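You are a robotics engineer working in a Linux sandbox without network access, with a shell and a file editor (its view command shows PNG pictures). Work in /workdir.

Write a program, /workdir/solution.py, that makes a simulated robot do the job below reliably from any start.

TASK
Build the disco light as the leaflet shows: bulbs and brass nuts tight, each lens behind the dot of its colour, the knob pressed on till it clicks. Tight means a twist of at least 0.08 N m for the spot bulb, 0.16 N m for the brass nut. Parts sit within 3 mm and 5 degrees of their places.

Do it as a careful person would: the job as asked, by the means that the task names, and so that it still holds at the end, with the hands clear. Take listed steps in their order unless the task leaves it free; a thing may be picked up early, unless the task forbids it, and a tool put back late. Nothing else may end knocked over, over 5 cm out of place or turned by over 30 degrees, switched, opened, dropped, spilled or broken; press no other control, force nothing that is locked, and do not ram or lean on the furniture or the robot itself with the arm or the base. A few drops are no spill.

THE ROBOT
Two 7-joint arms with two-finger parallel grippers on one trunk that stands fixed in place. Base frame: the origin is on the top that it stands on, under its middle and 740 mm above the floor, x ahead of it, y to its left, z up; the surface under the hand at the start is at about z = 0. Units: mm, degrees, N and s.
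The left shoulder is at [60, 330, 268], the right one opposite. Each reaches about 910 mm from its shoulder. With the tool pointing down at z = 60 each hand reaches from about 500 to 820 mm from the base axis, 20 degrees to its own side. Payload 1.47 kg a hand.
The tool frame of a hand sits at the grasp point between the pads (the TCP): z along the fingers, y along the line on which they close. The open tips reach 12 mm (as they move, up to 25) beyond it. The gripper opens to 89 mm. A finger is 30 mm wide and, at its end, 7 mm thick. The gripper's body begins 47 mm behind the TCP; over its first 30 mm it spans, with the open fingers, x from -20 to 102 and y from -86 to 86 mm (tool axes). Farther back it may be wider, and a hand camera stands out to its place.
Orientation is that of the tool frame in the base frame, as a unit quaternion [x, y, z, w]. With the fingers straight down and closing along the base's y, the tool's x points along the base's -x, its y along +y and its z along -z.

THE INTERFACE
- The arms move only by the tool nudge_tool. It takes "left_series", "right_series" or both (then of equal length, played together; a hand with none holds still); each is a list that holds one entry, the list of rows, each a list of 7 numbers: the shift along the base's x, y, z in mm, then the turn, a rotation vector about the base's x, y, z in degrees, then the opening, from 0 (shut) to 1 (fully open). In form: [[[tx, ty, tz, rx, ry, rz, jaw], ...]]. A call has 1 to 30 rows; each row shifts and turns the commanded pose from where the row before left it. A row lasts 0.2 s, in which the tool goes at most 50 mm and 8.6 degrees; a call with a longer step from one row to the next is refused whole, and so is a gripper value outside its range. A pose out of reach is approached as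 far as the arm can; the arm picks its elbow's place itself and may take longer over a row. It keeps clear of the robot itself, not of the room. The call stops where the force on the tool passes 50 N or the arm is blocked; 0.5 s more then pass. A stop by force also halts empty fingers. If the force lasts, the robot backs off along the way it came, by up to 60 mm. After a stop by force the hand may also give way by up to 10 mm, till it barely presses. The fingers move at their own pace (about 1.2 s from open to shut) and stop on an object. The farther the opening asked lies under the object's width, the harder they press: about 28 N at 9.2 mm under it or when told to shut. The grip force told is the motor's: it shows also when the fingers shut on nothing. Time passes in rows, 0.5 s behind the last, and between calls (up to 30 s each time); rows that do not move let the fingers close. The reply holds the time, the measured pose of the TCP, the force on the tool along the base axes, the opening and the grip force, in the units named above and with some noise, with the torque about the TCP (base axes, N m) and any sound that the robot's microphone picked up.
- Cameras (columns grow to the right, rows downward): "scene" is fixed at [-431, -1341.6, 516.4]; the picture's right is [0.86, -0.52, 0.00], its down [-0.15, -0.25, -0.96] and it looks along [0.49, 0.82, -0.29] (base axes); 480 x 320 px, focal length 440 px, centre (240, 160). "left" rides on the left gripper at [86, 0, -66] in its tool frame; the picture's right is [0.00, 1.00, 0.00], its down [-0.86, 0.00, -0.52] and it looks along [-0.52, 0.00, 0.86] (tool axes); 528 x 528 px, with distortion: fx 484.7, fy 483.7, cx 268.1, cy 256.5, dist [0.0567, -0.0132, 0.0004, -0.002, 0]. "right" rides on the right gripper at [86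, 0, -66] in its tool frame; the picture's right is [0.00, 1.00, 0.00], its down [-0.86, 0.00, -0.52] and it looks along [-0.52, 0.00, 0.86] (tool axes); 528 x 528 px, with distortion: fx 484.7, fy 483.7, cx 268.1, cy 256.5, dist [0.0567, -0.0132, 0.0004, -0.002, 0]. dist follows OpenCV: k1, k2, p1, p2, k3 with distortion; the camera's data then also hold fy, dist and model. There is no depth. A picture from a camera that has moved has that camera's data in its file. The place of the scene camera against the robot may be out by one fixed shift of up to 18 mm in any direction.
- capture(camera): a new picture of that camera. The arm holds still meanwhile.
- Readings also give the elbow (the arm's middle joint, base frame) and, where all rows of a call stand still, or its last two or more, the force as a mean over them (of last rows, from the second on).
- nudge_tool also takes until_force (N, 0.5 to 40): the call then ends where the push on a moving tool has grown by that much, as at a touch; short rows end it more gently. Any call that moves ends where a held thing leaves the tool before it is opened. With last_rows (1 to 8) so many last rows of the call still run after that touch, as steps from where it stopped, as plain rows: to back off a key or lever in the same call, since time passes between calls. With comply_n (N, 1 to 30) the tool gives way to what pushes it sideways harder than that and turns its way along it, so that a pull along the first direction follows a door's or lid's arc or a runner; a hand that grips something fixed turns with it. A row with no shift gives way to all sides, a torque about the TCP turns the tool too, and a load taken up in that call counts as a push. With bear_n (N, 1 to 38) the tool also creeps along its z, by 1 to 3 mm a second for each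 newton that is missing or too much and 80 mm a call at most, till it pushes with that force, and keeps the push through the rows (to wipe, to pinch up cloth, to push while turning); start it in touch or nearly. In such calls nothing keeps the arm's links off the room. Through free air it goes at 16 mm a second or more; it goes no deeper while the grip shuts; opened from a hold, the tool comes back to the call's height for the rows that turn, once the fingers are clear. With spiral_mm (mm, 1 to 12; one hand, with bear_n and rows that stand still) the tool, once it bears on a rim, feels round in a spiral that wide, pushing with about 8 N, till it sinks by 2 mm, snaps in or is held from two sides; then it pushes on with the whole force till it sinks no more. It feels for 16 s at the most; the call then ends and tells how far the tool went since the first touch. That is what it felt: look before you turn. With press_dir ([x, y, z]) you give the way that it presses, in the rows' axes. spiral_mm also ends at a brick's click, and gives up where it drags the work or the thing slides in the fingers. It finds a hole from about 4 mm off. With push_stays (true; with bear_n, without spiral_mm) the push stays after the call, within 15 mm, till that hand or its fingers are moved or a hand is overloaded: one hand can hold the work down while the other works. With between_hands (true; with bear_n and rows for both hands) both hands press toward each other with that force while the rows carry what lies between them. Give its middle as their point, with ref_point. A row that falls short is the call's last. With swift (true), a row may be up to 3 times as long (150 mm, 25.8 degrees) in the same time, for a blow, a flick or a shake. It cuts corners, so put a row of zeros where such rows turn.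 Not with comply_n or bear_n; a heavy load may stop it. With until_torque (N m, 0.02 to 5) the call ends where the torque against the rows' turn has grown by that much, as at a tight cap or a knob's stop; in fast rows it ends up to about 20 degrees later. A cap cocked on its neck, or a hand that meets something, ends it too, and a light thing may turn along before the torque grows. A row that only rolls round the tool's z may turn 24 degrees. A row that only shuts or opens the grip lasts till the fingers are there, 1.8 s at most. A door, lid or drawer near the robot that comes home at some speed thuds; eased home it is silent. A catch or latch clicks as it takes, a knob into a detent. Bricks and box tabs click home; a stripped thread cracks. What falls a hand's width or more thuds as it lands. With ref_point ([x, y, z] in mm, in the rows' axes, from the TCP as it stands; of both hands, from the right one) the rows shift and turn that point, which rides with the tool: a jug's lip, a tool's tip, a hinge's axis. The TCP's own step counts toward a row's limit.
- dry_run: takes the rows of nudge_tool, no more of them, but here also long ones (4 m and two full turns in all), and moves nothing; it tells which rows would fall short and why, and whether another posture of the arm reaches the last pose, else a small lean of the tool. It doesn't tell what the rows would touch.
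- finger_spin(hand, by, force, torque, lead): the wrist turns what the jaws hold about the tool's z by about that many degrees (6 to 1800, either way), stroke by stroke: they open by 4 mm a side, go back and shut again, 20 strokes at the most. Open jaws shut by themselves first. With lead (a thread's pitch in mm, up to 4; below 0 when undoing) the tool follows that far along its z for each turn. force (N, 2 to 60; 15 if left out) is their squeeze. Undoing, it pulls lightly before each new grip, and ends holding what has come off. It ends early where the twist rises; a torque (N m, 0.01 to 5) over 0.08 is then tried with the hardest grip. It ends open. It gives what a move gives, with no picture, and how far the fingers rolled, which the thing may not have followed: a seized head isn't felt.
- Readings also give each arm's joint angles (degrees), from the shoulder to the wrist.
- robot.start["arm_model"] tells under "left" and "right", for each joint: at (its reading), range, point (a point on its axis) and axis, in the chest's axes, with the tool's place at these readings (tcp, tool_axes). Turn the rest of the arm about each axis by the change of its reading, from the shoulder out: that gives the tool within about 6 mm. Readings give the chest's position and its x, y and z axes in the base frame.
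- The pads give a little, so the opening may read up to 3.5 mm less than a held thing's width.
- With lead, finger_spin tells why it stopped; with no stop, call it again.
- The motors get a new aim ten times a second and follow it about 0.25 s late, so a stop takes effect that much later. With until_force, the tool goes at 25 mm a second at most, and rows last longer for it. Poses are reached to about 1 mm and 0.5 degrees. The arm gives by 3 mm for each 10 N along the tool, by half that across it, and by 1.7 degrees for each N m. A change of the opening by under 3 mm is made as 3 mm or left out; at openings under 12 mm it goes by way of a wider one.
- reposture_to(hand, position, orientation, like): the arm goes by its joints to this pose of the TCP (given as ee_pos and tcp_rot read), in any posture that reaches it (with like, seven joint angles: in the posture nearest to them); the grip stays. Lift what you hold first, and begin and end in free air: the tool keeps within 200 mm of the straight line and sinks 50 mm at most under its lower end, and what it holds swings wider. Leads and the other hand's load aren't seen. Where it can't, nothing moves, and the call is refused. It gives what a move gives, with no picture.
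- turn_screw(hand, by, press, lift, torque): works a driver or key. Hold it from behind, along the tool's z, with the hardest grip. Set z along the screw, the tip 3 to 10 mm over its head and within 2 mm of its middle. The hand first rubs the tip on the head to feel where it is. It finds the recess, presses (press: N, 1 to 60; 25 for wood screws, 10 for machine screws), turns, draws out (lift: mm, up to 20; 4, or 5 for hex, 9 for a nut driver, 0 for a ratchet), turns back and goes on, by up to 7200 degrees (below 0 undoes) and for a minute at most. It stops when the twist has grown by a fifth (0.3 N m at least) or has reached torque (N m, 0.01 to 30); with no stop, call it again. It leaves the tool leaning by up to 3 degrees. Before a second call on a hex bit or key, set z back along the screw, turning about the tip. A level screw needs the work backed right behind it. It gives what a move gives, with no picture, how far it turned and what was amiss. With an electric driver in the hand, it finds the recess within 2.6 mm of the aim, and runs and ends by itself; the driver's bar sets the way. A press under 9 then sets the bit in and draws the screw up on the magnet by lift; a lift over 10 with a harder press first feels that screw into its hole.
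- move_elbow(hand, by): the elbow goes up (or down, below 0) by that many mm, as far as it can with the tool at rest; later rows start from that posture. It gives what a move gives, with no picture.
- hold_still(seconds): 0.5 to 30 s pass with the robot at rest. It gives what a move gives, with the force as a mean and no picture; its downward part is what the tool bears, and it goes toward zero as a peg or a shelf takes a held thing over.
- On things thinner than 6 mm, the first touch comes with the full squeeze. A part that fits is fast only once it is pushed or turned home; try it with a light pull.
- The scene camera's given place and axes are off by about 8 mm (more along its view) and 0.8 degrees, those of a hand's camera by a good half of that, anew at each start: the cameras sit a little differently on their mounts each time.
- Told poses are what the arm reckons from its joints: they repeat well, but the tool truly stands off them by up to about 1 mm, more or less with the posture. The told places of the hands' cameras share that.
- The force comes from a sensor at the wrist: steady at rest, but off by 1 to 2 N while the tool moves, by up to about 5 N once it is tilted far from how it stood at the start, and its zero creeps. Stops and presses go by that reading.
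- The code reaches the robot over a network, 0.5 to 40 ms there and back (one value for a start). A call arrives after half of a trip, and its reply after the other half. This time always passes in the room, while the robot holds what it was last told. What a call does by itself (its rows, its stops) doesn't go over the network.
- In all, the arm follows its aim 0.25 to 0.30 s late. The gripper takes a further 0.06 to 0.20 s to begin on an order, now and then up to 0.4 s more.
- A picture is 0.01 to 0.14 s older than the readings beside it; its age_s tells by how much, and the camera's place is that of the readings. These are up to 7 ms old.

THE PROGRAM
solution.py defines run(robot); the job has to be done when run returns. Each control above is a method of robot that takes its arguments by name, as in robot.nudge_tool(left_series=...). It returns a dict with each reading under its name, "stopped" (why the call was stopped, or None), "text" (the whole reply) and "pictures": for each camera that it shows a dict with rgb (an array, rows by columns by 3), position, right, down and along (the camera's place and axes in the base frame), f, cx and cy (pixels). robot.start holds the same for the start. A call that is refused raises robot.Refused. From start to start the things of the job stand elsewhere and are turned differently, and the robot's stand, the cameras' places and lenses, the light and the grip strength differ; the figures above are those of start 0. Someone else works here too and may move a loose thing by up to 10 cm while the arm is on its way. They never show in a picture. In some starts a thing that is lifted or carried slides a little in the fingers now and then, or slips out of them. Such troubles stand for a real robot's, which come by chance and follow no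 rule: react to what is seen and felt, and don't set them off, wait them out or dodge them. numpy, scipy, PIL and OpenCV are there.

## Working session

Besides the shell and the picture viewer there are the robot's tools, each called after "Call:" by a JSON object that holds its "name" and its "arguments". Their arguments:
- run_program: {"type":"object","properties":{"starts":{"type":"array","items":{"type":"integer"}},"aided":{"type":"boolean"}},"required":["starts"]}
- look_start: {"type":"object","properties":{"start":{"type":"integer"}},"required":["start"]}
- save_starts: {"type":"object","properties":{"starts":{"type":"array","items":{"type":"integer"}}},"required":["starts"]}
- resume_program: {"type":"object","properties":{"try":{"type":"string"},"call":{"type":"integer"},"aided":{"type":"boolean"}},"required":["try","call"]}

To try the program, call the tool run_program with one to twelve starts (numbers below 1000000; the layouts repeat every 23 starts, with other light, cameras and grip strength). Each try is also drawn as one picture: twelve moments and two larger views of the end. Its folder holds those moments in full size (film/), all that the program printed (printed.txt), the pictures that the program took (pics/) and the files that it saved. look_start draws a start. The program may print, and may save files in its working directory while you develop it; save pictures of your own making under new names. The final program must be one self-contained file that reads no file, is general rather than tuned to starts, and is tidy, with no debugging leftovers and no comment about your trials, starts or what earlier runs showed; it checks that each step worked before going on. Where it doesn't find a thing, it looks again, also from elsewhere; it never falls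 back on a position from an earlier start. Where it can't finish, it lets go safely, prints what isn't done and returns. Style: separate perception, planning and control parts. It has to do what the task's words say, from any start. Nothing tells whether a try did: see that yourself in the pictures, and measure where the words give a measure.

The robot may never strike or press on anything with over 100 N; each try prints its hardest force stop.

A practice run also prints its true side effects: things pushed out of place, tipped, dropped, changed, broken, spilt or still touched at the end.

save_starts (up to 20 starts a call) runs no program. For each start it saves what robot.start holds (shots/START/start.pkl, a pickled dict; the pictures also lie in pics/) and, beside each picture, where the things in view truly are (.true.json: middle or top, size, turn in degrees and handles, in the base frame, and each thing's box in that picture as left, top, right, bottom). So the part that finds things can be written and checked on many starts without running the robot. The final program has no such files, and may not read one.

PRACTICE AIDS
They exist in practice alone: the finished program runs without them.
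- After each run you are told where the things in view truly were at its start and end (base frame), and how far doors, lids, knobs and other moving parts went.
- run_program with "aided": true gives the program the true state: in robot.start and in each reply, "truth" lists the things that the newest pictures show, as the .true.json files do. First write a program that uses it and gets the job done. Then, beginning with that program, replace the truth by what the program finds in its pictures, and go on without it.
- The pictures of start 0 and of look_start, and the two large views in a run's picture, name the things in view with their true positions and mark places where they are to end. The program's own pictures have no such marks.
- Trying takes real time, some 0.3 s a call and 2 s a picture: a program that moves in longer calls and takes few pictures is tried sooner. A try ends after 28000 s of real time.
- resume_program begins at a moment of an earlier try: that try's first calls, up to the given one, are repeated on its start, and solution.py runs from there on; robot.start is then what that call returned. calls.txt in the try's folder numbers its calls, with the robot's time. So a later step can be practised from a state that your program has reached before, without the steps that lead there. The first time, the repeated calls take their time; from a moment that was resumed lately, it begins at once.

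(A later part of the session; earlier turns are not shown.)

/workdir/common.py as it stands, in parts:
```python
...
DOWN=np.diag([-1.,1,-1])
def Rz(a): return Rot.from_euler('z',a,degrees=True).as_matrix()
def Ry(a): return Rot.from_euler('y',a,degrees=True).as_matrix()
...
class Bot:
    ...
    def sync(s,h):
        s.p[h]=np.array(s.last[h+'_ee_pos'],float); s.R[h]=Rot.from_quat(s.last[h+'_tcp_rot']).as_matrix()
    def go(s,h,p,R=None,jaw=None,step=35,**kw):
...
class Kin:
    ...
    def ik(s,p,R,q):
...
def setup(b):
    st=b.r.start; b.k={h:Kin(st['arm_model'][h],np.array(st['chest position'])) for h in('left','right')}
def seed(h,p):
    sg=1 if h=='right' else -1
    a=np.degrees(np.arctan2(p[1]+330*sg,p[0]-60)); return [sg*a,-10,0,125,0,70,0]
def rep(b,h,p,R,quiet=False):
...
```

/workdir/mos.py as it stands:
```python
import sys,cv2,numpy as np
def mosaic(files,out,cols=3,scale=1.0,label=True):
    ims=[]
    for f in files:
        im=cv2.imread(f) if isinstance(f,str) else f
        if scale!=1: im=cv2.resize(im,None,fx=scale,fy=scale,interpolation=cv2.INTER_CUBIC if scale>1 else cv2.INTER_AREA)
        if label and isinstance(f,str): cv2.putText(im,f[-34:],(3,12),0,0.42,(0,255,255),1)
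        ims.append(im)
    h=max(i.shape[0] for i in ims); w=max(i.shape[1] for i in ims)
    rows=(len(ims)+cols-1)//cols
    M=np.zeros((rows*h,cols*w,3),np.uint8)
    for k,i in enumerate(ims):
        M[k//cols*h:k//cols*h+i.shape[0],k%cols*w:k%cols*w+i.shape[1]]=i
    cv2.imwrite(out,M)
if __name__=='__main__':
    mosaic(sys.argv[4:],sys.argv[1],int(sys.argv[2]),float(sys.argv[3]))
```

View /workdir/v/a.png

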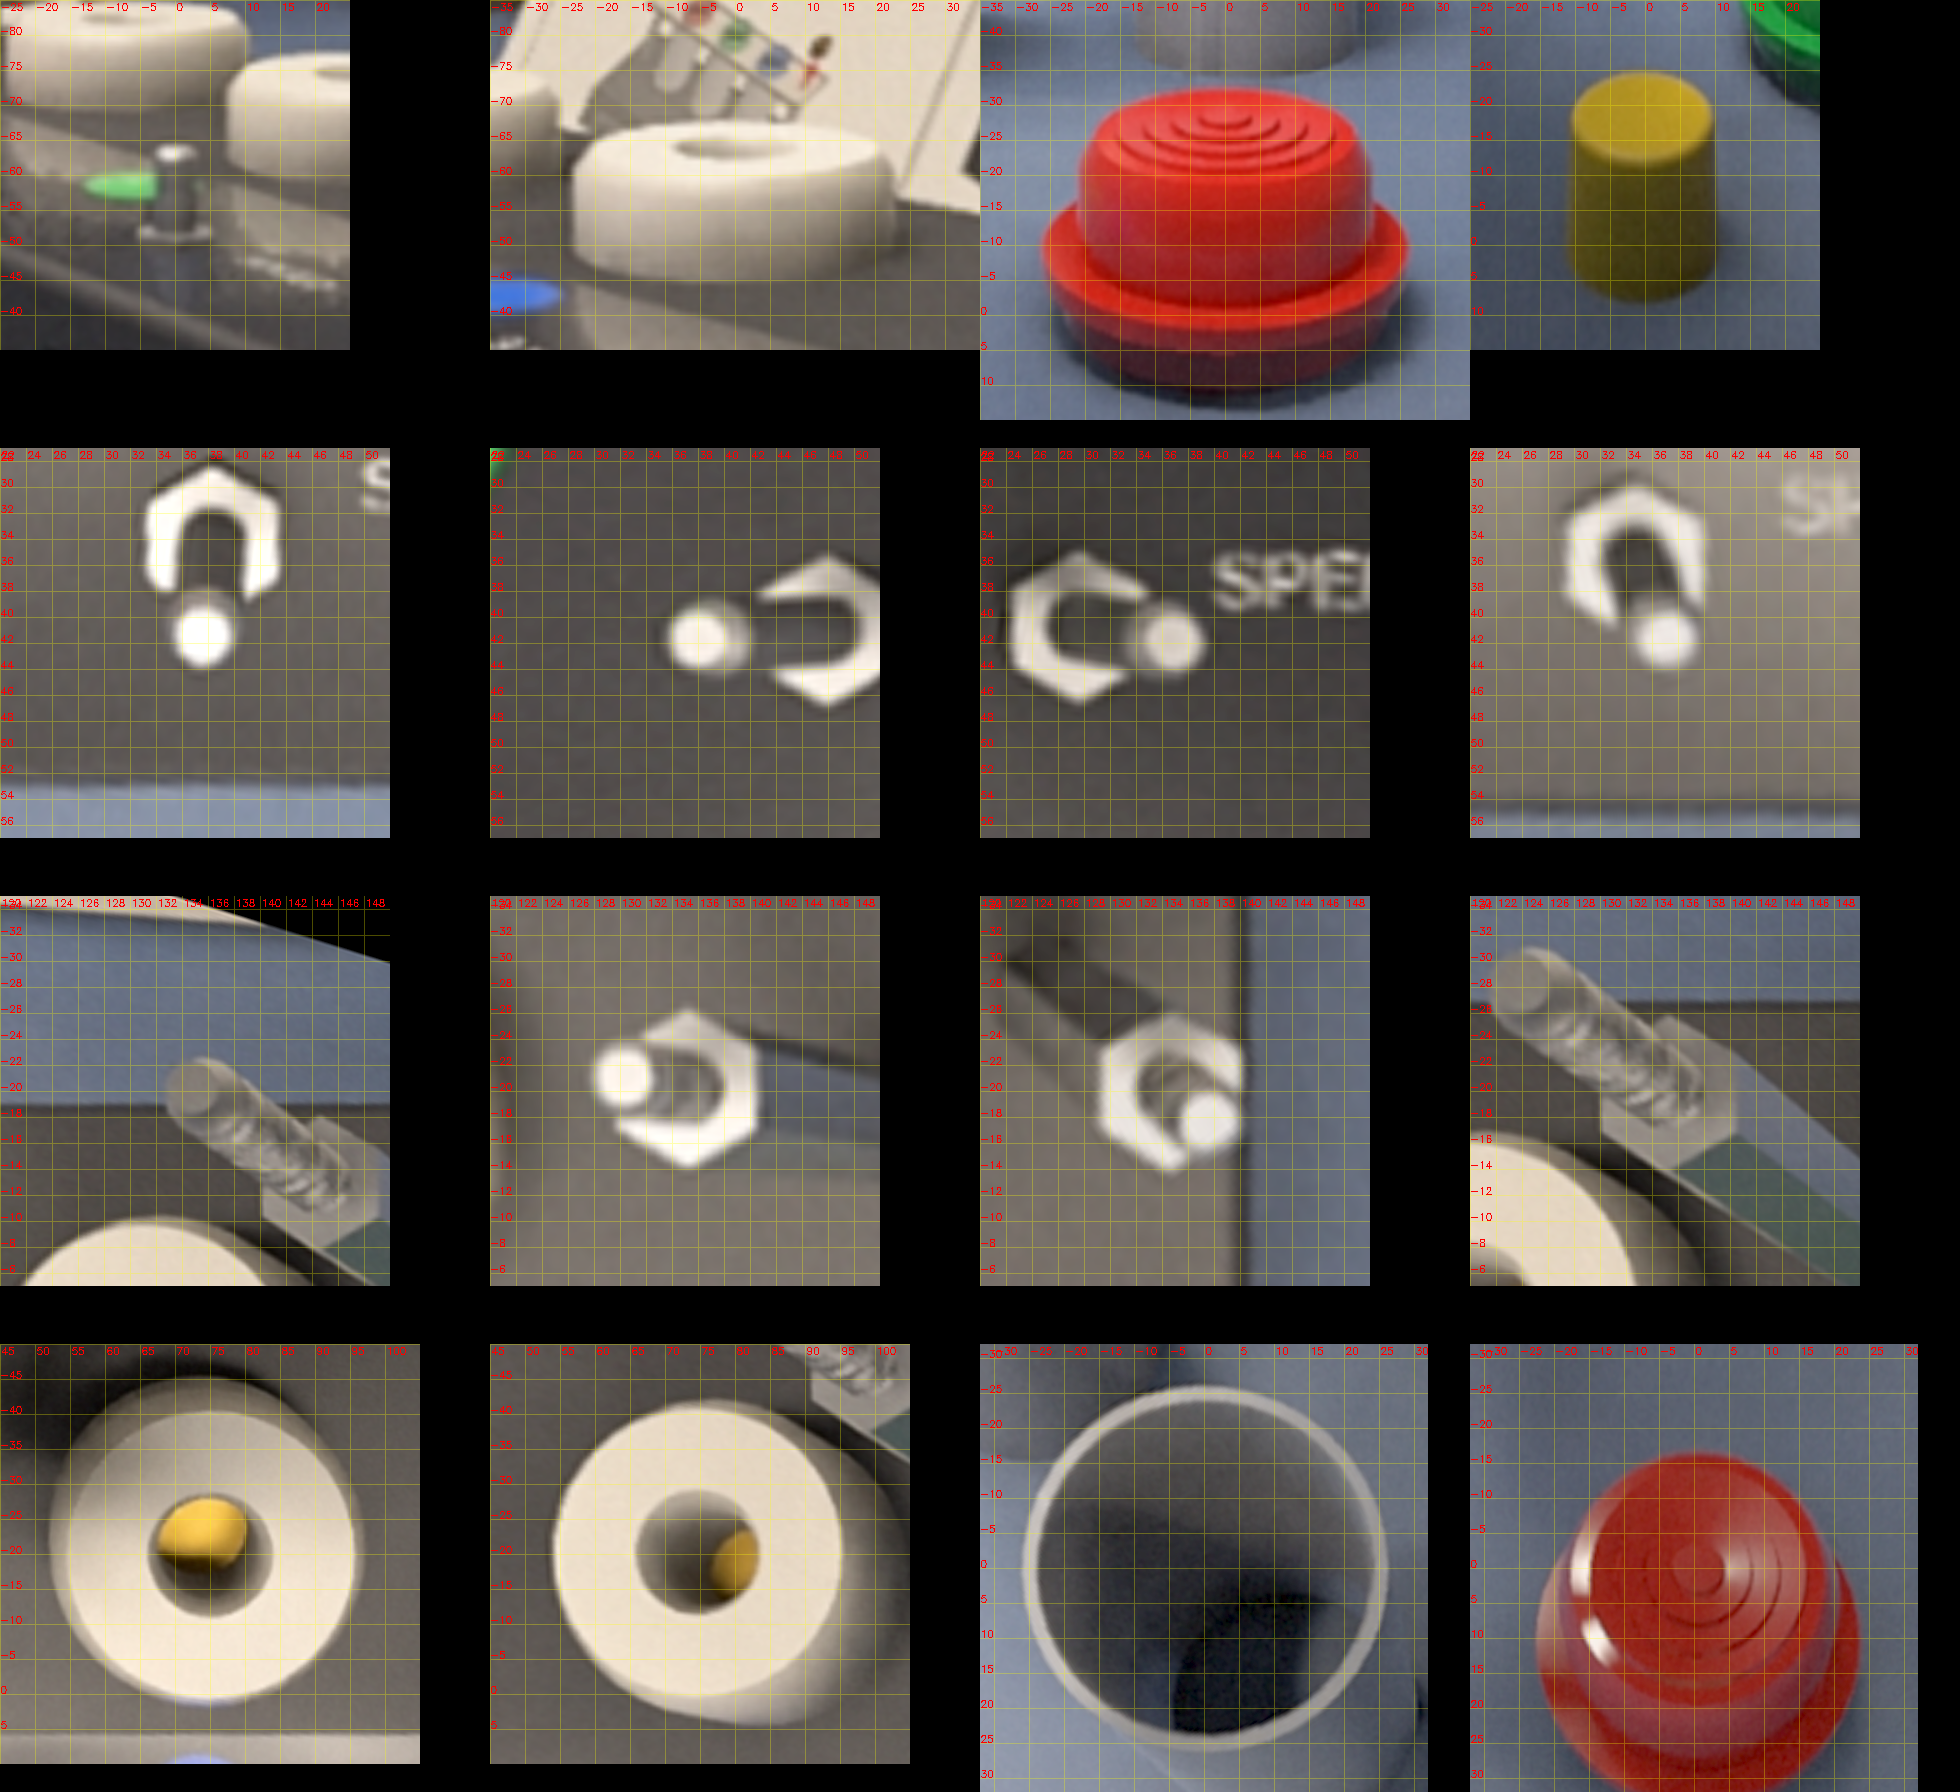

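```bash
cd /workdir
cat common.py > solution.py; cat >> solution.py <<'E'
def run(robot):
    b=Bot(robot); setup(b); out=[]
    rep(b,'left',[350,330,350],Rz(180)@DOWN)
    def dry(h,wps,jaw):
        b.sync(h); p=b.p[h]; R=b.R[h]; rows=[]
        for q,Q in wps:
            rows.append([*map(float,np.array(q)-p),*map(float,Rot.from_matrix(Q@R.T).as_rotvec(degrees=True)),jaw]); p=np.array(q,float); R=Q
        return robot.dry_run(**{h+'_series':[rows]})['text']
    az=-60; u=Rz(az)@np.array([1.,0,0]); base=np.array([60,-330,0.])
    b.go('right',b.p['right'],jaw=0.4)
    for side in(1,-1):
      for off in(0,30,60,90,-45):
        for th in(0,15,25,35,45):
            if side==-1 and th<25: continue
            R=Rz(az+off+(180 if side==1 else 0))@Ry(-th*side)@DOWN
            z=25*np.cos(np.radians(th))+15*np.sin(np.radians(th))+2
            lean=-R[:,2]*[1,1,0]
            p0=base+u*230+[0,0,150]
            if not rep(b,'right',p0,R,True): continue
            ps=[base+u*r+[0,0,z]+lean*(z-10)/np.cos(np.radians(th)) for r in (230,200,180,160,150,140,130,120,110,100,90,80)]
            t=dry('right',[(p,R) for p in ps],0.4)
            q,ok=b.k['right'].ik(ps[-3],R,seed('right',ps[-3]-R[:,2]*200))
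            print(side,off,th,np.round(q),t.replace('right hand would fall short','').replace("the arm would meet the robot's body",'BODY'))
E
```

```text
(no output)
```

Call:
{"name": "run_program", "arguments": {"starts": [1], "aided": true}}

```text
start 1: the program ran to its end; ended at 67 s after 82 calls; force stops 0; side effects: none; picture: runs/008_start1/film.png
truly, at the start (base frame, mm): disco light case middle [322.0, -253.0, 73.0], turned -82.0 degrees; lamp barrel middle [358.0, -474.0, 38.0], turned -1.0 degrees; red lens middle [287.0, -665.0, 14.0], turned 18.0 degrees; lamp barrel middle [357.0, -548.0, 38.0], turned 0.0 degrees; green lens middle [275.0, -465.0, 14.0], turned 0.0 degrees; lamp barrel middle [409.0, -624.0, 38.0], turned -16.0 degrees; blue lens middle [216.0, -560.0, 14.0], turned 6.0 degrees; front plate middle [406.0, 106.0, 16.0], turned -117.0 degrees; spot bulb middle [118.0, 84.0, 38.0], turned 12.0 degrees; spot bulb middle [130.0, 25.0, 38.0], turned 12.0 degrees; spot bulb middle [143.0, -34.0, 38.0], turned 12.0 degrees; brass nut middle [94.0, -418.0, 8.0], turned 10.0 degrees; brass nut middle [144.0, -559.0, 8.0], turned 0.0 degrees; speed knob middle [214.0, -487.0, 10.0], turned 4.0 degrees; leaflet middle [543.0, -295.0, 133.0], turned -87.0 degrees; filter packet middle [670.0, 280.0, 15.0], turned -85.0 degrees
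truly, at the end (base frame, mm): disco light case middle [322.0, -253.0, 73.0], turned -82.0 degrees; lamp barrel middle [358.0, -474.0, 38.0], turned -1.0 degrees; red lens middle [287.0, -665.0, 14.0], turned 18.0 degrees; lamp barrel middle [357.0, -548.0, 38.0], turned 0.0 degrees; green lens middle [275.0, -465.0, 14.0], turned 0.0 degrees; lamp barrel middle [409.0, -624.0, 38.0], turned -16.0 degrees; blue lens middle [216.0, -560.0, 14.0], turned 6.0 degrees; front plate middle [406.0, 106.0, 16.0], turned -117.0 degrees; spot bulb middle [118.0, 84.0, 38.0], turned 12.0 degrees; spot bulb middle [130.0, 25.0, 38.0], turned 12.0 degrees; spot bulb middle [143.0, -34.0, 38.0], turned 12.0 degrees; brass nut middle [94.0, -418.0, 8.0], turned 10.0 degrees; brass nut middle [144.0, -559.0, 8.0], turned 0.0 degrees; speed knob middle [214.0, -487.0, 10.0], turned 4.0 degrees; leaflet middle [543.0, -295.0, 133.0], turned -87.0 degrees
s about the base axes)
-1 0 25 [ -60.  -26.   -0.  179.   -0.   53. -180.] : row 8, 9, 10, 11, 12 (row 8: BODY; short by 4.0 mm and 0.0 degrees; no clear posture reaches the last pose from here)
-1 0 35 [ -60.  -11.   -0.  169.   -0.   57. -180.] : row 11, 12 (row 11: BODY; short by 8.0 mm and 0.0 degrees; no clear posture reaches the last pose from here; it does with the tool turned by [5.0, 13.0, 6.0] degrees about the base axes)
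-1 0 45 [-60.   1.  -0. 160.   0.  63. 180.] every row is in reach
-1 30 25 [-47. -28.   1. 180.  -8.  53. 170.] : row 9, 10, 11, 12 (row 9: BODY; short by 9.0 mm and 0.0 degrees; no clear posture reaches the last pose from here)
-1 30 35 [-44. -13.   1. 171.  -9.  57. 174.] : row 11, 12 (row 11: BODY; short by 10.0 mm and 0.0 degrees; no clear posture reaches the last pose from here)
-1 30 45 [-41.   0.   0. 162.  -9.  63. 176.] : row 12 (row 12: BODY; short by 8.0 mm and 0.0 degrees; no clear posture reaches the last pose from here)
-1 60 25 [-33. -36.   2. 184. -14.  54. 159.] : row 9, 10, 11, 12 (row 9: joint 4 at its end (1 is at the shoulder); short by 6.0 mm and 0.0 degrees; no clear posture reaches the last pose from here)
-1 60 35 [-27. -18.   1. 176. -17.  56. 168.] : row 11, 12 (row 11: BODY; short by 10.0 mm and 0.0 degrees; no clear posture reaches the last pose from here)
-1 60 45 [-22.  -4.   0. 167. -18.  61. 173.] : row 11, 12 (row 11: BODY; short by 6.0 mm and 0.0 degrees; no clear posture reaches the last pose from here)
-1 90 25 [-17. -55.   3. 192. -17.  62. 145.] : row 6, 7, 8, 9, 10, 11, 12 (row 6: BODY; short by 6.0 mm and 0.0 degrees; no clear posture reaches the last pose from here)
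-1 90 35 [-10. -29.   3. 183. -23.  57. 160.] : row 7, 8, 9, 10, 11, 12 (row 7: BODY; short by 11.0 mm and 0.0 degrees; no clear posture reaches the last pose from here)
-1 90 45 [ -3. -11.   1. 175. -25.  59. 170.] : row 7, 8, 9, 10, 11, 12 (row 7: BODY; short by 5.0 mm and 0.0 degrees; no clear posture reaches the last pose from here)
-1 -45 25 [ -80.  -31.   -2.  182.   11.   53. -165.] : row 9, 10, 11, 12 (row 9: BODY; short by 4.0 mm and 0.0 degrees; no clear posture reaches the last pose from here)
-1 -45 35 [ -85.  -15.   -1.  173.   13.   56. -171.] : row 11, 12 (row 11: BODY; short by 8.0 mm and 0.0 degrees; no clear posture reaches the last pose from here)
-1 -45 45 [ -88.   -1.   -0.  164.   13.   62. -174.] : row 12 (row 12: BODY; short by 4.0 mm and 0.0 degrees; no clear posture reaches the last pose from here)
```

```bash
cd /workdir; grep -E "^(1 |REF)" runs/008_start1/printed.txt | sed -e 's/no clear posture reaches the last pose from here/NCP/; s/ and 0.0 degrees//; s/row [0-9, ]* (/(/' | cut -c1-170
```

```text
1 0 0 [-60. -92.  -0. 200.  -0.  72.  -0.] : (row 4: joint 4 at its end (1 is at the shoulder); short by 20.0 mm; NCP)
1 0 15 [-60. -48.  -0. 188.  -0.  54.  -0.] : (row 10: BODY; short by 8.0 mm; NCP)
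1 0 25 [-60. -26.  -0. 179.  -0.  53.  -0.] : (row 12: joint 4 at its end (1 is at the shoulder); short by 7.0 mm; NCP)
1 0 35 [-60. -11.  -0. 169.  -0.  57.  -0.] every row is in reach
1 0 45 [-60.   1.  -0. 160.  -0.  63.  -0.] every row is in reach
1 30 0 [-60. -92.  -3. 200.  -3.  72. -29.] : (row 4: joint 4 at its end (1 is at the shoulder); short by 20.0 mm; NCP)
1 30 15 [-50. -51.   1. 190.  -5.  56. -16.] : (row 9: BODY; short by 4.0 mm; NCP)
1 30 25 [-46. -28.   1. 180.  -8.  53. -10.] : (row 11: BODY; short by 4.0 mm; NCP)
1 30 35 [-44. -13.   1. 171.  -9.  57.  -6.] : (row 12: BODY; short by 11.0 mm; NCP)
1 30 45 [-41.   0.   0. 162.  -9.  63.  -4.] : (row 12: BODY; short by 8.0 mm; NCP)
1 60 0 [-60. -92.  -5. 200.  -6.  72. -59.] : (row 4: joint 4 at its end (1 is at the shoulder); short by 20.0 mm; NCP)
1 60 15 [-39. -64.   2. 194.  -9.  62. -33.] : (row 7: BODY; short by 9.0 mm; NCP)
1 60 25 [-33. -36.   2. 184. -14.  54. -21.] : (row 9: joint 4 at its end (1 is at the shoulder); short by 6.0 mm; NCP)
1 60 35 [-27. -18.   1. 176. -17.  56. -12.] : (row 11: BODY; short by 10.0 mm; NCP)
1 60 45 [-22.  -4.   0. 167. -18.  61.  -7.] : (row 11: BODY; short by 6.0 mm; NCP)
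1 90 0 [-60. -90.  -6. 200.  -8.  71. -88.] : (row 4: joint 4 at its end (1 is at the shoulder); short by 20.0 mm; NCP)
1 90 15 [ -25. -104.    1.  201.  -10.   92.  -54.] : (row 5: joint 4 at its end (1 is at the shoulder); short by 9.0 mm; NCP)
1 90 25 [-17. -55.   3. 192. -17.  62. -35.] : (row 6: BODY; short by 8.0 mm; NCP)
1 90 35 [-10. -29.   3. 183. -23.  57. -20.] : (row 7: BODY; short by 11.0 mm; NCP)
1 90 45 [ -3. -11.   1. 175. -25.  59. -10.] : (row 7: BODY; short by 5.0 mm; NCP)
1 -45 0 [-60. -92.   3. 200.   4.  72.  44.] : (row 4: joint 4 at its end (1 is at the shoulder); short by 20.0 mm; NCP)
1 -45 15 [-76. -56.  -1. 191.   7.  58.  24.] : (row 9: joint 4 at its end (1 is at the shoulder); short by 10.0 mm; NCP)
1 -45 25 [-80. -31.  -1. 182.  11.  53.  15.] : (row 11: BODY; short by 10.0 mm; NCP)
1 -45 35 [-85. -15.  -1. 173.  13.  56.   9.] : (row 12: BODY; short by 9.0 mm; NCP)
1 -45 45 [-88.  -1.  -0. 164.  13.  62.   6.] : (row 12: BODY; short by 4.0 mm; NCP; it does with the tool turned by [-14.0, 4.0, 0.0] degrees about the base axes)
```

```bash
cd /workdir
cat >> common.py <<'E'
STD=('t','stopped','text','pictures','truth','chest position','chest axes')
def show(b,r,tag,h='right'):
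    b.last=r if h+'_ee_pos' in r else b.last
    ex={k:v for k,v in r.items() if k not in STD and not k.startswith(('left_','right_')) and 'joints allow' not in k}
    print(f"{tag}: t={r.get('t')} stop={r['stopped']} p={r.get(h+'_ee_pos')} F={r.get(h+'_ft_force')} T={r.get(h+'_torque')} w={r.get(h+'_gripper_width')} g={r.get(h+'_grasp_force')} q7={r.get(h+'_joint angles',[0])[-1]} {ex}")
    return r
def nud(b,rows,tag,h='right',**kw):
    return show(b,b.r.nudge_tool(**{h+'_series':[[list(map(float,x)) for x in rows]]},**kw),tag,h)
def tr(b,name,h='right'):
    r=b.r.capture(camera=h); print('   truth',[(t['name'],t['centre'],t['yaw'],t['tilt'],{k:v for k,v in t.items() if k not in('name','centre','yaw','tilt','size','box','foot_top_z')}) for t in r['truth'] if t['name'] in name.split(',')])
def CW(x,y,z,pose=(322.31,-253.84,-82.22)):
    c,s=np.cos(np.radians(pose[2])),np.sin(np.radians(pose[2])); return np.array([pose[0]+c*x-s*y,pose[1]+s*x+c*y,z])
def down(b,dz,j,tag,h='right',step=20,**kw):
    n=int(np.ceil(abs(dz)/step)); return nud(b,[[0,0,-dz/n,0,0,0,j]]*n,tag,h,**kw)
def grip(b,w,tag,h='right'): return nud(b,[[0,0,0,0,0,0,w/89]],tag,h)
def pick(b,xy,z,yaw,wo,wg,top=260,h='right'):
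    grip(b,wo,'open',h); rep(b,h,[*xy,top],Rz(yaw)@DOWN,True)
    down(b,top-z,wo/89,'down',h,step=30); grip(b,wg,'grip',h); down(b,z-top,wg/89,'up',h,step=30)
E
cat common.py > solution.py; cat >> solution.py <<'E'
def run(robot):
    b=Bot(robot); setup(b)
    rep(b,'left',[350,330,350],Rz(180)@DOWN)
    pick(b,[214,-487],30,135,45,10); tr(b,'speed knob'); j=10/89
    rep(b,'right',CW(37.5,-42,260),Rz(188)@DOWN)
    down(b,155,j,'near'); tr(b,'speed knob')
    down(b,7,j,'near2',step=4,until_force=4)
    for i in range(8):
        r=down(b,2,j,'ins',step=1,until_force=25)
        if abs(r['right_ft_force'][2])>25 or r['stopped']: break
    tr(b,'speed knob')
    down(b,-4,j,'pull',step=1,until_force=5)
    grip(b,40,'rel'); down(b,-170,40/89,'up'); tr(b,'speed knob')
    pick(b,[143,-34],72,280,60,28); j=28/89; tr(b,'spot bulb')
    rep(b,'right',CW(0,20,260),Rz(188)@DOWN)
    down(b,120,j,'near'); tr(b,'spot bulb')
    down(b,30,j,'ins',step=2,until_force=5); tr(b,'spot bulb')
    for i in range(3):
        show(b,robot.finger_spin(hand='right',by=720,force=15,torque=0.12,lead=2.8),'spin'); tr(b,'spot bulb')
        if b.last['stopped']: break
    print(b.last['text'])
E
```

```text
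(no output)
```

Call:
{"name": "run_program", "arguments": {"starts": [1], "aided": true}}

```text
start 1: the program ran to its end; ended at 125 s after 39 calls; force stops 0; side effects: none; picture: runs/009_start1/film.png
truly, at the start (base frame, mm): disco light case middle [322.0, -253.0, 73.0], turned -82.0 degrees; lamp barrel middle [358.0, -474.0, 38.0], turned -1.0 degrees; red lens middle [287.0, -665.0, 14.0], turned 18.0 degrees; lamp barrel middle [357.0, -548.0, 38.0], turned 0.0 degrees; green lens middle [275.0, -465.0, 14.0], turned 0.0 degrees; lamp barrel middle [409.0, -624.0, 38.0], turned -16.0 degrees; blue lens middle [216.0, -560.0, 14.0], turned 6.0 degrees; front plate middle [406.0, 106.0, 16.0], turned -117.0 degrees; spot bulb middle [118.0, 84.0, 38.0], turned 12.0 degrees; spot bulb middle [130.0, 25.0, 38.0], turned 12.0 degrees; spot bulb middle [143.0, -34.0, 38.0], turned 12.0 degrees; brass nut middle [94.0, -418.0, 8.0], turned 10.0 degrees; brass nut middle [144.0, -559.0, 8.0], turned 0.0 degrees; speed knob middle [214.0, -487.0, 10.0], turned 4.0 degrees; leaflet middle [543.0, -295.0, 133.0], turned -87.0 degrees; filter packet middle [670.0, 280.0, 15.0], turned -85.0 degrees
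truly, at the end (base frame, mm): disco light case middle [322.0, -253.0, 73.0], turned -82.0 degrees; lamp barrel middle [358.0, -474.0, 38.0], turned -1.0 degrees; red lens middle [287.0, -665.0, 14.0], turned 18.0 degrees; lamp barrel middle [357.0, -548.0, 38.0], turned 0.0 degrees; green lens middle [275.0, -465.0, 14.0], turned 0.0 degrees; lamp barrel middle [409.0, -624.0, 38.0], turned -16.0 degrees; blue lens middle [216.0, -560.0, 14.0], turned 6.0 degrees; front plate middle [406.0, 106.0, 16.0], turned -117.0 degrees; spot bulb middle [118.0, 84.0, 38.0], turned 12.0 degrees; spot bulb middle [130.0, 25.0, 38.0], turned 12.0 degrees; spot bulb middle [342.0, -251.0, 82.0], turned -73.0 degrees; brass nut middle [94.0, -418.0, 8.0], turned 10.0 degrees; brass nut middle [144.0, -559.0, 8.0], turned 0.0 degrees; speed knob middle [286.0, -297.0, 63.0], turned 57.0 degrees; leaflet middle [543.0, -295.0, 133.0], turned -87.0 degrees; bulb block middle [130.0, 25.0, 13.0], turned -78.0 degrees
.  73.   7.] True -> [342.2, -251.4, 259.9] [15.1, -36.5, 0.4, 143.8, 0.3, 73.0, 7.1] 2.1 None
near: t=43.0 stop=None p=[341.7, -251.3, 139.6] F=[-0.4, 0.1, -0.2] T=[-0.02, -0.06, 0.0] w=38.9 g=25.4 q7=7.3 {}
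   truth [('spot bulb', [118.0, 84.0, 38.0], 12.0, 0, {}), ('spot bulb', [130.0, 25.0, 38.0], 12.0, 0, {}), ('spot bulb', [342.0, -251.0, 106.0], -80.0, 0, {})]
ins: t=45.5 stop=stopped in row 10 (right hand): the force on the tool changed by as much as was asked; the commanded pose now lies on the row's line, as far along as the tool got p=[341.8, -250.8, 124.3] F=[-0.4, 0.3, 0.4] T=[-0.01, -0.04, 0.01] w=38.9 g=25.1 q7=7.2 {'stopped in row 10 (right hand)': "the force on the tool changed by as much as was asked; the commanded pose now lies on the row's line, as far along as the tool got"}
   truth [('spot bulb', [118.0, 84.0, 38.0], 12.0, 0, {}), ('spot bulb', [130.0, 25.0, 38.0], 12.0, 0, {}), ('spot bulb', [342.0, -251.0, 91.0], -80.0, 0, {})]
spin: t=88.2 stop=None p=[342.5, -250.8, 118.8] F=[-0.2, 0.2, 0.0] T=[-0.03, -0.03, 0.0] w=57.1 g=0.0 q7=167.5 {'fingers rolled': 720.0, 'strokes': 5}
   truth [('spot bulb', [118.0, 84.0, 38.0], 12.0, 0, {}), ('spot bulb', [130.0, 25.0, 38.0], 12.0, 0, {}), ('spot bulb', [342.0, -251.0, 85.0], -81.0, 0, {})]
spin: t=125.5 stop=the twist at the wrist rose to the torque asked for p=[342.4, -250.9, 117.5] F=[-0.1, 0.0, 0.2] T=[-0.01, -0.01, 0.0] w=57.1 g=0.0 q7=114.9 {'fingers rolled': 319.0, 'strokes': 4}
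   truth [('spot bulb', [118.0, 84.0, 38.0], 12.0, 0, {}), ('spot bulb', [130.0, 25.0, 38.0], 12.0, 0, {}), ('spot bulb', [342.0, -251.0, 82.0], -73.0, 0, {})]
t: 125.5
left_ee_pos: [349.7, 329.9, 349.8]
left_tcp_rot: [1.0, -0.001, 0.001, -0.001]
left_ft_force: [0.2, 0.1, 0.2]
left_mean force: [0.26, -0.04, 0.13]
left_torque: [-0.01, 0.02, 0.0]
left_gripper_width: 88.8
left_grasp_force: 0.1
left_joint angles: [-0.1, -36.6, 0.2, 129.2, 0.0, 87.3, -0.1]
left_elbow: [-72.0, 330.0, 534.9]
right_ee_pos: [342.4, -250.9, 117.5]
right_tcp_rot: [-0.549, 0.836, 0.001, -0.002]
right_ft_force: [-0.1, 0.0, 0.2]
right_mean force: [-0.08, 0.09, 0.12]
right_torque: [-0.01, -0.01, 0.0]
right_gripper_width: 57.1
right_grasp_force: 0.0
right_joint angles: [-11.6, -28.1, 29.0, 160.3, 18.4, 46.4, 114.9]
right_elbow: [-30.1, -285.9, 548.0]
chest position: [-0.0, 0.1, 267.8]
chest axes: [[1.0, 0.0, 0.0], [0.0, 1.0, 0.0], [0.0, 0.0, 1.0]]
fingers rolled: 319.0
strokes: 4
stopped: the twist at the wrist rose to the torque asked for
```

```bash
cd /workdir; d=$(ls -d runs/*|tail -1); echo $d; head -36 $d/printed.txt | cut -c1-330
```

```text
runs/009_start1
rep [350 330 350] [  0. -36.   0. 129.   0.  87.   0.] True -> [349.7, 329.9, 349.9] [-0.1, -36.5, 0.2, 129.1, 0.0, 87.3, 0.0] 3.5 None
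open: t=5.0 stop=None p=[68.4, -730.5, 303.6] F=[0.0, 0.1, 0.0] T=[-0.02, 0.01, 0.0] w=45.6 g=0.1 q7=91.3 {}
down: t=9.7 stop=None p=[213.8, -486.6, 29.5] F=[0.0, 0.2, -0.4] T=[-0.05, -0.02, 0.01] w=45.6 g=0.0 q7=0.4 {}
grip: t=11.1 stop=None p=[213.9, -487.0, 29.8] F=[-0.2, 0.0, -0.1] T=[0.0, -0.03, 0.0] w=21.2 g=27.8 q7=0.2 {}
up: t=13.2 stop=None p=[213.8, -486.6, 259.5] F=[0.1, -0.1, -0.1] T=[0.01, 0.0, -0.01] w=21.2 g=27.9 q7=-0.1 {}
   truth [('speed knob', [214.0, -486.0, 239.0], 4.0, 0, {})]
rep [ 285.8 -296.7  260. ] [  8. -52.   0. 152.   0.  80.   0.] True -> [285.6, -296.4, 259.5] [8.2, -52.0, 0.1, 152.0, 0.2, 80.0, 0.4] 1.9 None
near: t=17.2 stop=None p=[285.4, -297.1, 105.1] F=[-0.4, 0.4, -0.4] T=[-0.05, -0.06, 0.01] w=21.2 g=28.0 q7=0.2 {}
   truth [('speed knob', [285.0, -297.0, 85.0], 57.0, 0, {})]
near2: t=18.2 stop=None p=[285.5, -297.0, 97.9] F=[-0.1, 0.4, 0.3] T=[-0.06, -0.01, 0.0] w=21.2 g=28.0 q7=0.2 {}
ins: t=19.1 stop=None p=[285.8, -296.9, 95.9] F=[-0.2, 0.2, 0.1] T=[-0.03, -0.03, 0.0] w=21.2 g=28.0 q7=0.2 {}
ins: t=20.1 stop=None p=[285.9, -296.9, 93.9] F=[-0.3, 0.3, 0.1] T=[-0.04, -0.04, 0.0] w=21.2 g=28.4 q7=0.2 {}
ins: t=21.1 stop=None p=[286.0, -296.8, 91.8] F=[-0.2, 0.5, 0.5] T=[-0.05, -0.03, 0.0] w=21.2 g=27.8 q7=0.2 {}
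ins: t=22.0 stop=None p=[286.5, -296.6, 91.3] F=[-1.2, 0.8, 4.7] T=[-0.01, 0.02, 0.0] w=21.2 g=28.2 q7=0.1 {}
ins: t=23.0 stop=None p=[286.0, -296.3, 87.8] F=[0.9, 0.7, 0.4] T=[-0.01, -0.05, 0.0] w=21.2 g=28.1 q7=0.3 {}
ins: t=23.9 stop=None p=[286.1, -296.4, 86.0] F=[0.3, 0.3, 0.2] T=[-0.03, -0.02, 0.01] w=21.2 g=27.0 q7=0.3 {}
ins: t=24.9 stop=None p=[286.1, -296.3, 83.7] F=[0.1, 0.5, 0.1] T=[-0.06, -0.05, 0.0] w=21.2 g=27.8 q7=0.3 {}
ins: t=25.8 stop=None p=[286.4, -296.5, 82.8] F=[-0.4, 1.5, 3.4] T=[-0.02, -0.01, 0.0] w=21.2 g=28.0 q7=0.1 {}
   truth [('speed knob', [286.0, -297.0, 63.0], 57.0, 0, {})]
pull: t=27.1 stop=stopped in row 4 (right hand): the force on the tool changed by as much as was asked; the commanded pose now lies on the row's line, as far along as the tool got p=[286.2, -296.4, 83.0] F=[-0.2, 0.9, -0.1] T=[-0.07, -0.03, 0.0] w=21.2 g=28.4 q7=0.2 {'stopped in row 4 (right hand)': "the force on the tool change
rel: t=28.3 stop=None p=[286.2, -296.4, 82.9] F=[-0.2, 0.4, 0.0] T=[-0.08, -0.04, 0.0] w=40.3 g=0.0 q7=0.2 {}
up: t=30.6 stop=None p=[285.4, -296.9, 253.3] F=[-0.2, 0.3, -0.1] T=[-0.05, -0.03, 0.0] w=40.3 g=0.0 q7=0.1 {}
   truth [('speed knob', [286.0, -297.0, 63.0], 57.0, 0, {})]
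open: t=31.8 stop=None p=[285.5, -296.9, 253.4] F=[-0.1, 0.4, -0.2] T=[-0.06, -0.02, 0.0] w=60.5 g=0.0 q7=0.1 {}
down: t=35.9 stop=None p=[143.0, -34.0, 71.7] F=[-0.6, 0.1, -0.1] T=[-0.02, -0.1, 0.0] w=60.5 g=0.1 q7=-26.9 {}
grip: t=37.3 stop=None p=[143.0, -34.1, 71.5] F=[-0.3, 0.2, 0.3] T=[-0.04, -0.05, 0.0] w=38.9 g=25.3 q7=-26.9 {}
up: t=39.2 stop=None p=[142.8, -34.4, 259.7] F=[-0.2, -0.2, -0.6] T=[0.02, -0.02, 0.0] w=38.9 g=25.6 q7=-27.0 {}
   truth [('spot bulb', [118.0, 84.0, 38.0], 12.0, 0, {}), ('spot bulb', [130.0, 25.0, 38.0], 12.0, 0, {}), ('spot bulb', [143.0, -34.0, 226.0], 12.0, 0, {})]
rep [ 342.1 -251.1  260. ] [ 15. -37.   0. 144.   0.  73.   7.] True -> [342.2, -251.4, 259.9] [15.1, -36.5, 0.4, 143.8, 0.3, 73.0, 7.1] 2.1 None
near: t=43.0 stop=None p=[341.7, -251.3, 139.6] F=[-0.4, 0.1, -0.2] T=[-0.02, -0.06, 0.0] w=38.9 g=25.4 q7=7.3 {}
   truth [('spot bulb', [118.0, 84.0, 38.0], 12.0, 0, {}), ('spot bulb', [130.0, 25.0, 38.0], 12.0, 0, {}), ('spot bulb', [342.0, -251.0, 106.0], -80.0, 0, {})]
ins: t=45.5 stop=stopped in row 10 (right hand): the force on the tool changed by as much as was asked; the commanded pose now lies on the row's line, as far along as the tool got p=[341.8, -250.8, 124.3] F=[-0.4, 0.3, 0.4] T=[-0.01, -0.04, 0.01] w=38.9 g=25.1 q7=7.2 {'stopped in row 10 (right hand)': "the force on the tool chan
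   truth [('spot bulb', [118.0, 84.0, 38.0], 12.0, 0, {}), ('spot bulb', [130.0, 25.0, 38.0], 12.0, 0, {}), ('spot bulb', [342.0, -251.0, 91.0], -80.0, 0, {})]
spin: t=88.2 stop=None p=[342.5, -250.8, 118.8] F=[-0.2, 0.2, 0.0] T=[-0.03, -0.03, 0.0] w=57.1 g=0.0 q7=167.5 {'fingers rolled': 720.0, 'strokes': 5}
   truth [('spot bulb', [118.0, 84.0, 38.0], 12.0, 0, {}), ('spot bulb', [130.0, 25.0, 38.0], 12.0, 0, {}), ('spot bulb', [342.0, -251.0, 85.0], -81.0, 0, {})]
spin: t=125.5 stop=the twist at the wrist rose to the torque asked for p=[342.4, -250.9, 117.5] F=[-0.1, 0.0, 0.2] T=[-0.01, -0.01, 0.0] w=57.1 g=0.0 q7=114.9 {'fingers rolled': 319.0, 'strokes': 4}
```

```bash
cd /workdir; d=$(ls -d runs/*|tail -1); python3 mos.py v/a.png 4 0.8 $(ls $d/pics/*right.png | tail -n +2 | head -8)
```

```text
(no output)
```

View /workdir/v/a.png

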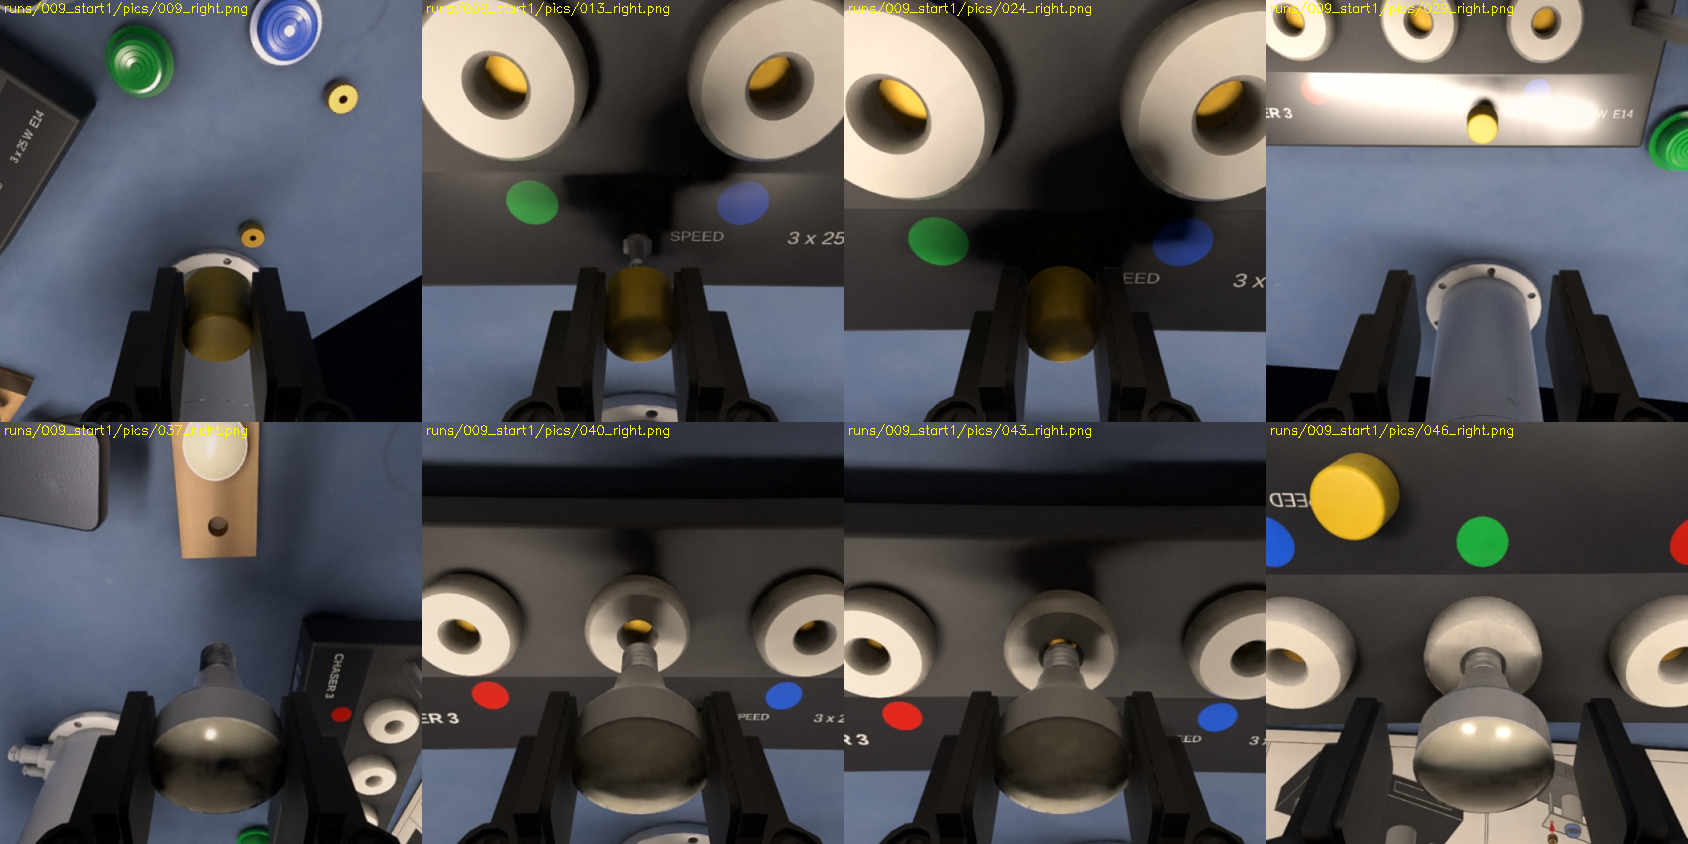

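```bash
cd /workdir; cat >> common.py <<'E'
def show(b,r,tag,h='right'):
    b.last=r if h+'_ee_pos' in r else b.last
    ex={k:v for k,v in r.items() if k not in STD and not k.startswith(('left_','right_','stopped in')) and 'joints allow' not in k}
    if tag: print(f"{tag}: stop={str(r['stopped'])[:70]} p={r.get(h+'_ee_pos')} F={r.get(h+'_ft_force')} Tz={r.get(h+'_torque')[2]} w={r.get(h+'_gripper_width')} q7={r.get(h+'_joint angles',[0])[-1]} {ex}")
    return r
def pick(b,xy,z,yaw,wo,wg,top=260,h='right'):
    grip(b,wo,'',h); rep(b,h,[*xy,top],Rz(yaw)@DOWN,True)
    down(b,top-z,wo/89,'',h,step=30); grip(b,wg,'grip',h); down(b,z-top,wg/89,'',h,step=30)
def tr(b,name,h='right'):
    r=b.r.capture(camera=h); print('   truth',[(t['centre'],t['yaw'],t['tilt'],t['foot_top_z']) for t in r['truth'] if t['name'] in name.split(',')])
E
cat common.py > solution.py; cat >> solution.py <<'E'
def run(robot):
    b=Bot(robot); setup(b)
    rep(b,'left',[350,330,350],Rz(180)@DOWN)
    pick(b,[214,-487],30,135,45,10); j=10/89
    rep(b,'right',CW(37.5,-42,260),Rz(188)@DOWN,True)
    down(b,160,j,'')
    down(b,25,j,'ins',step=2,until_force=8)
    for i in range(8):
        r=down(b,1.5,j,'ins',step=1,until_force=25)
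        if abs(r['right_ft_force'][2])>25 or r['stopped']: break
    tr(b,'speed knob')
    grip(b,40,'rel'); down(b,-170,40/89,''); tr(b,'speed knob')
    for xy,x in (([143,-34],75),([130,25],0),([118,84],-75)):
        pick(b,xy,76,280,56,28); j=28/89
        rep(b,'right',CW(x,20,260),Rz(188+60)@DOWN,True)
        down(b,118,j,'')
        down(b,30,j,'ins',step=2,until_force=5)
        for i in range(3):
            show(b,robot.finger_spin(hand='right',by=1500,force=15,torque=0.12,lead=2.82),'spin'); tr(b,'spot bulb')
            if b.last['stopped']: break
        down(b,-140,57/89,'')
    for xy,x in (([358,-474],75),([357,-548],0),([409,-624],-75)):
        pick(b,xy,72,100,75,42,top=280); j=42/89
        rep(b,'right',CW(x,20,280),Rz(98)@DOWN,True)
        down(b,75,j,''); 
        if x==0: tr(b,'lamp barrel')
        down(b,65,j,'');
        down(b,25,j,'ins',step=3,until_force=6)
        grip(b,66,'rel'); down(b,-150,66/89,''); tr(b,'lamp barrel')
    for xy,x,n in (([275,-465],0,'green'),([216,-560],75,'blue'),([287,-665],-75,'red')):
        pick(b,xy,36,135,62,32); j=32/89
        rep(b,'right',CW(x,20,260),Rz(98)@DOWN,True)
        down(b,88,j,''); 
        if x==0: tr(b,'green lens')
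        down(b,25,j,'ins',step=3,until_force=6)
        grip(b,56,'rel'); down(b,-110,56/89,''); tr(b,n+' lens')
    pick(b,[406,106],31,243,80,48); j=48/89; tr(b,'front plate')
    rep(b,'right',CW(0,20,260),Rz(277.78)@DOWN,True)
    down(b,85,j,''); tr(b,'front plate')
    down(b,35,j,'ins',step=3,until_force=6)
    grip(b,72,'rel'); down(b,-110,72/89,''); tr(b,'front plate')
    pick(b,[144,-559],29,110,45,14); j=14/89
    rep(b,'right',CW(-135,20,260),Rz(250)@DOWN,True)
    down(b,76,j,''); tr(b,'brass nut')
    down(b,20,j,'ins',step=2,until_force=5); tr(b,'brass nut')
    for i in range(8):
        show(b,robot.finger_spin(hand='right',by=720,force=15,torque=0.24,lead=1.0),'spin'); tr(b,'brass nut')
        if b.last['stopped']: break
    down(b,-100,42/89,'')
E
```

```text
(no output)
```

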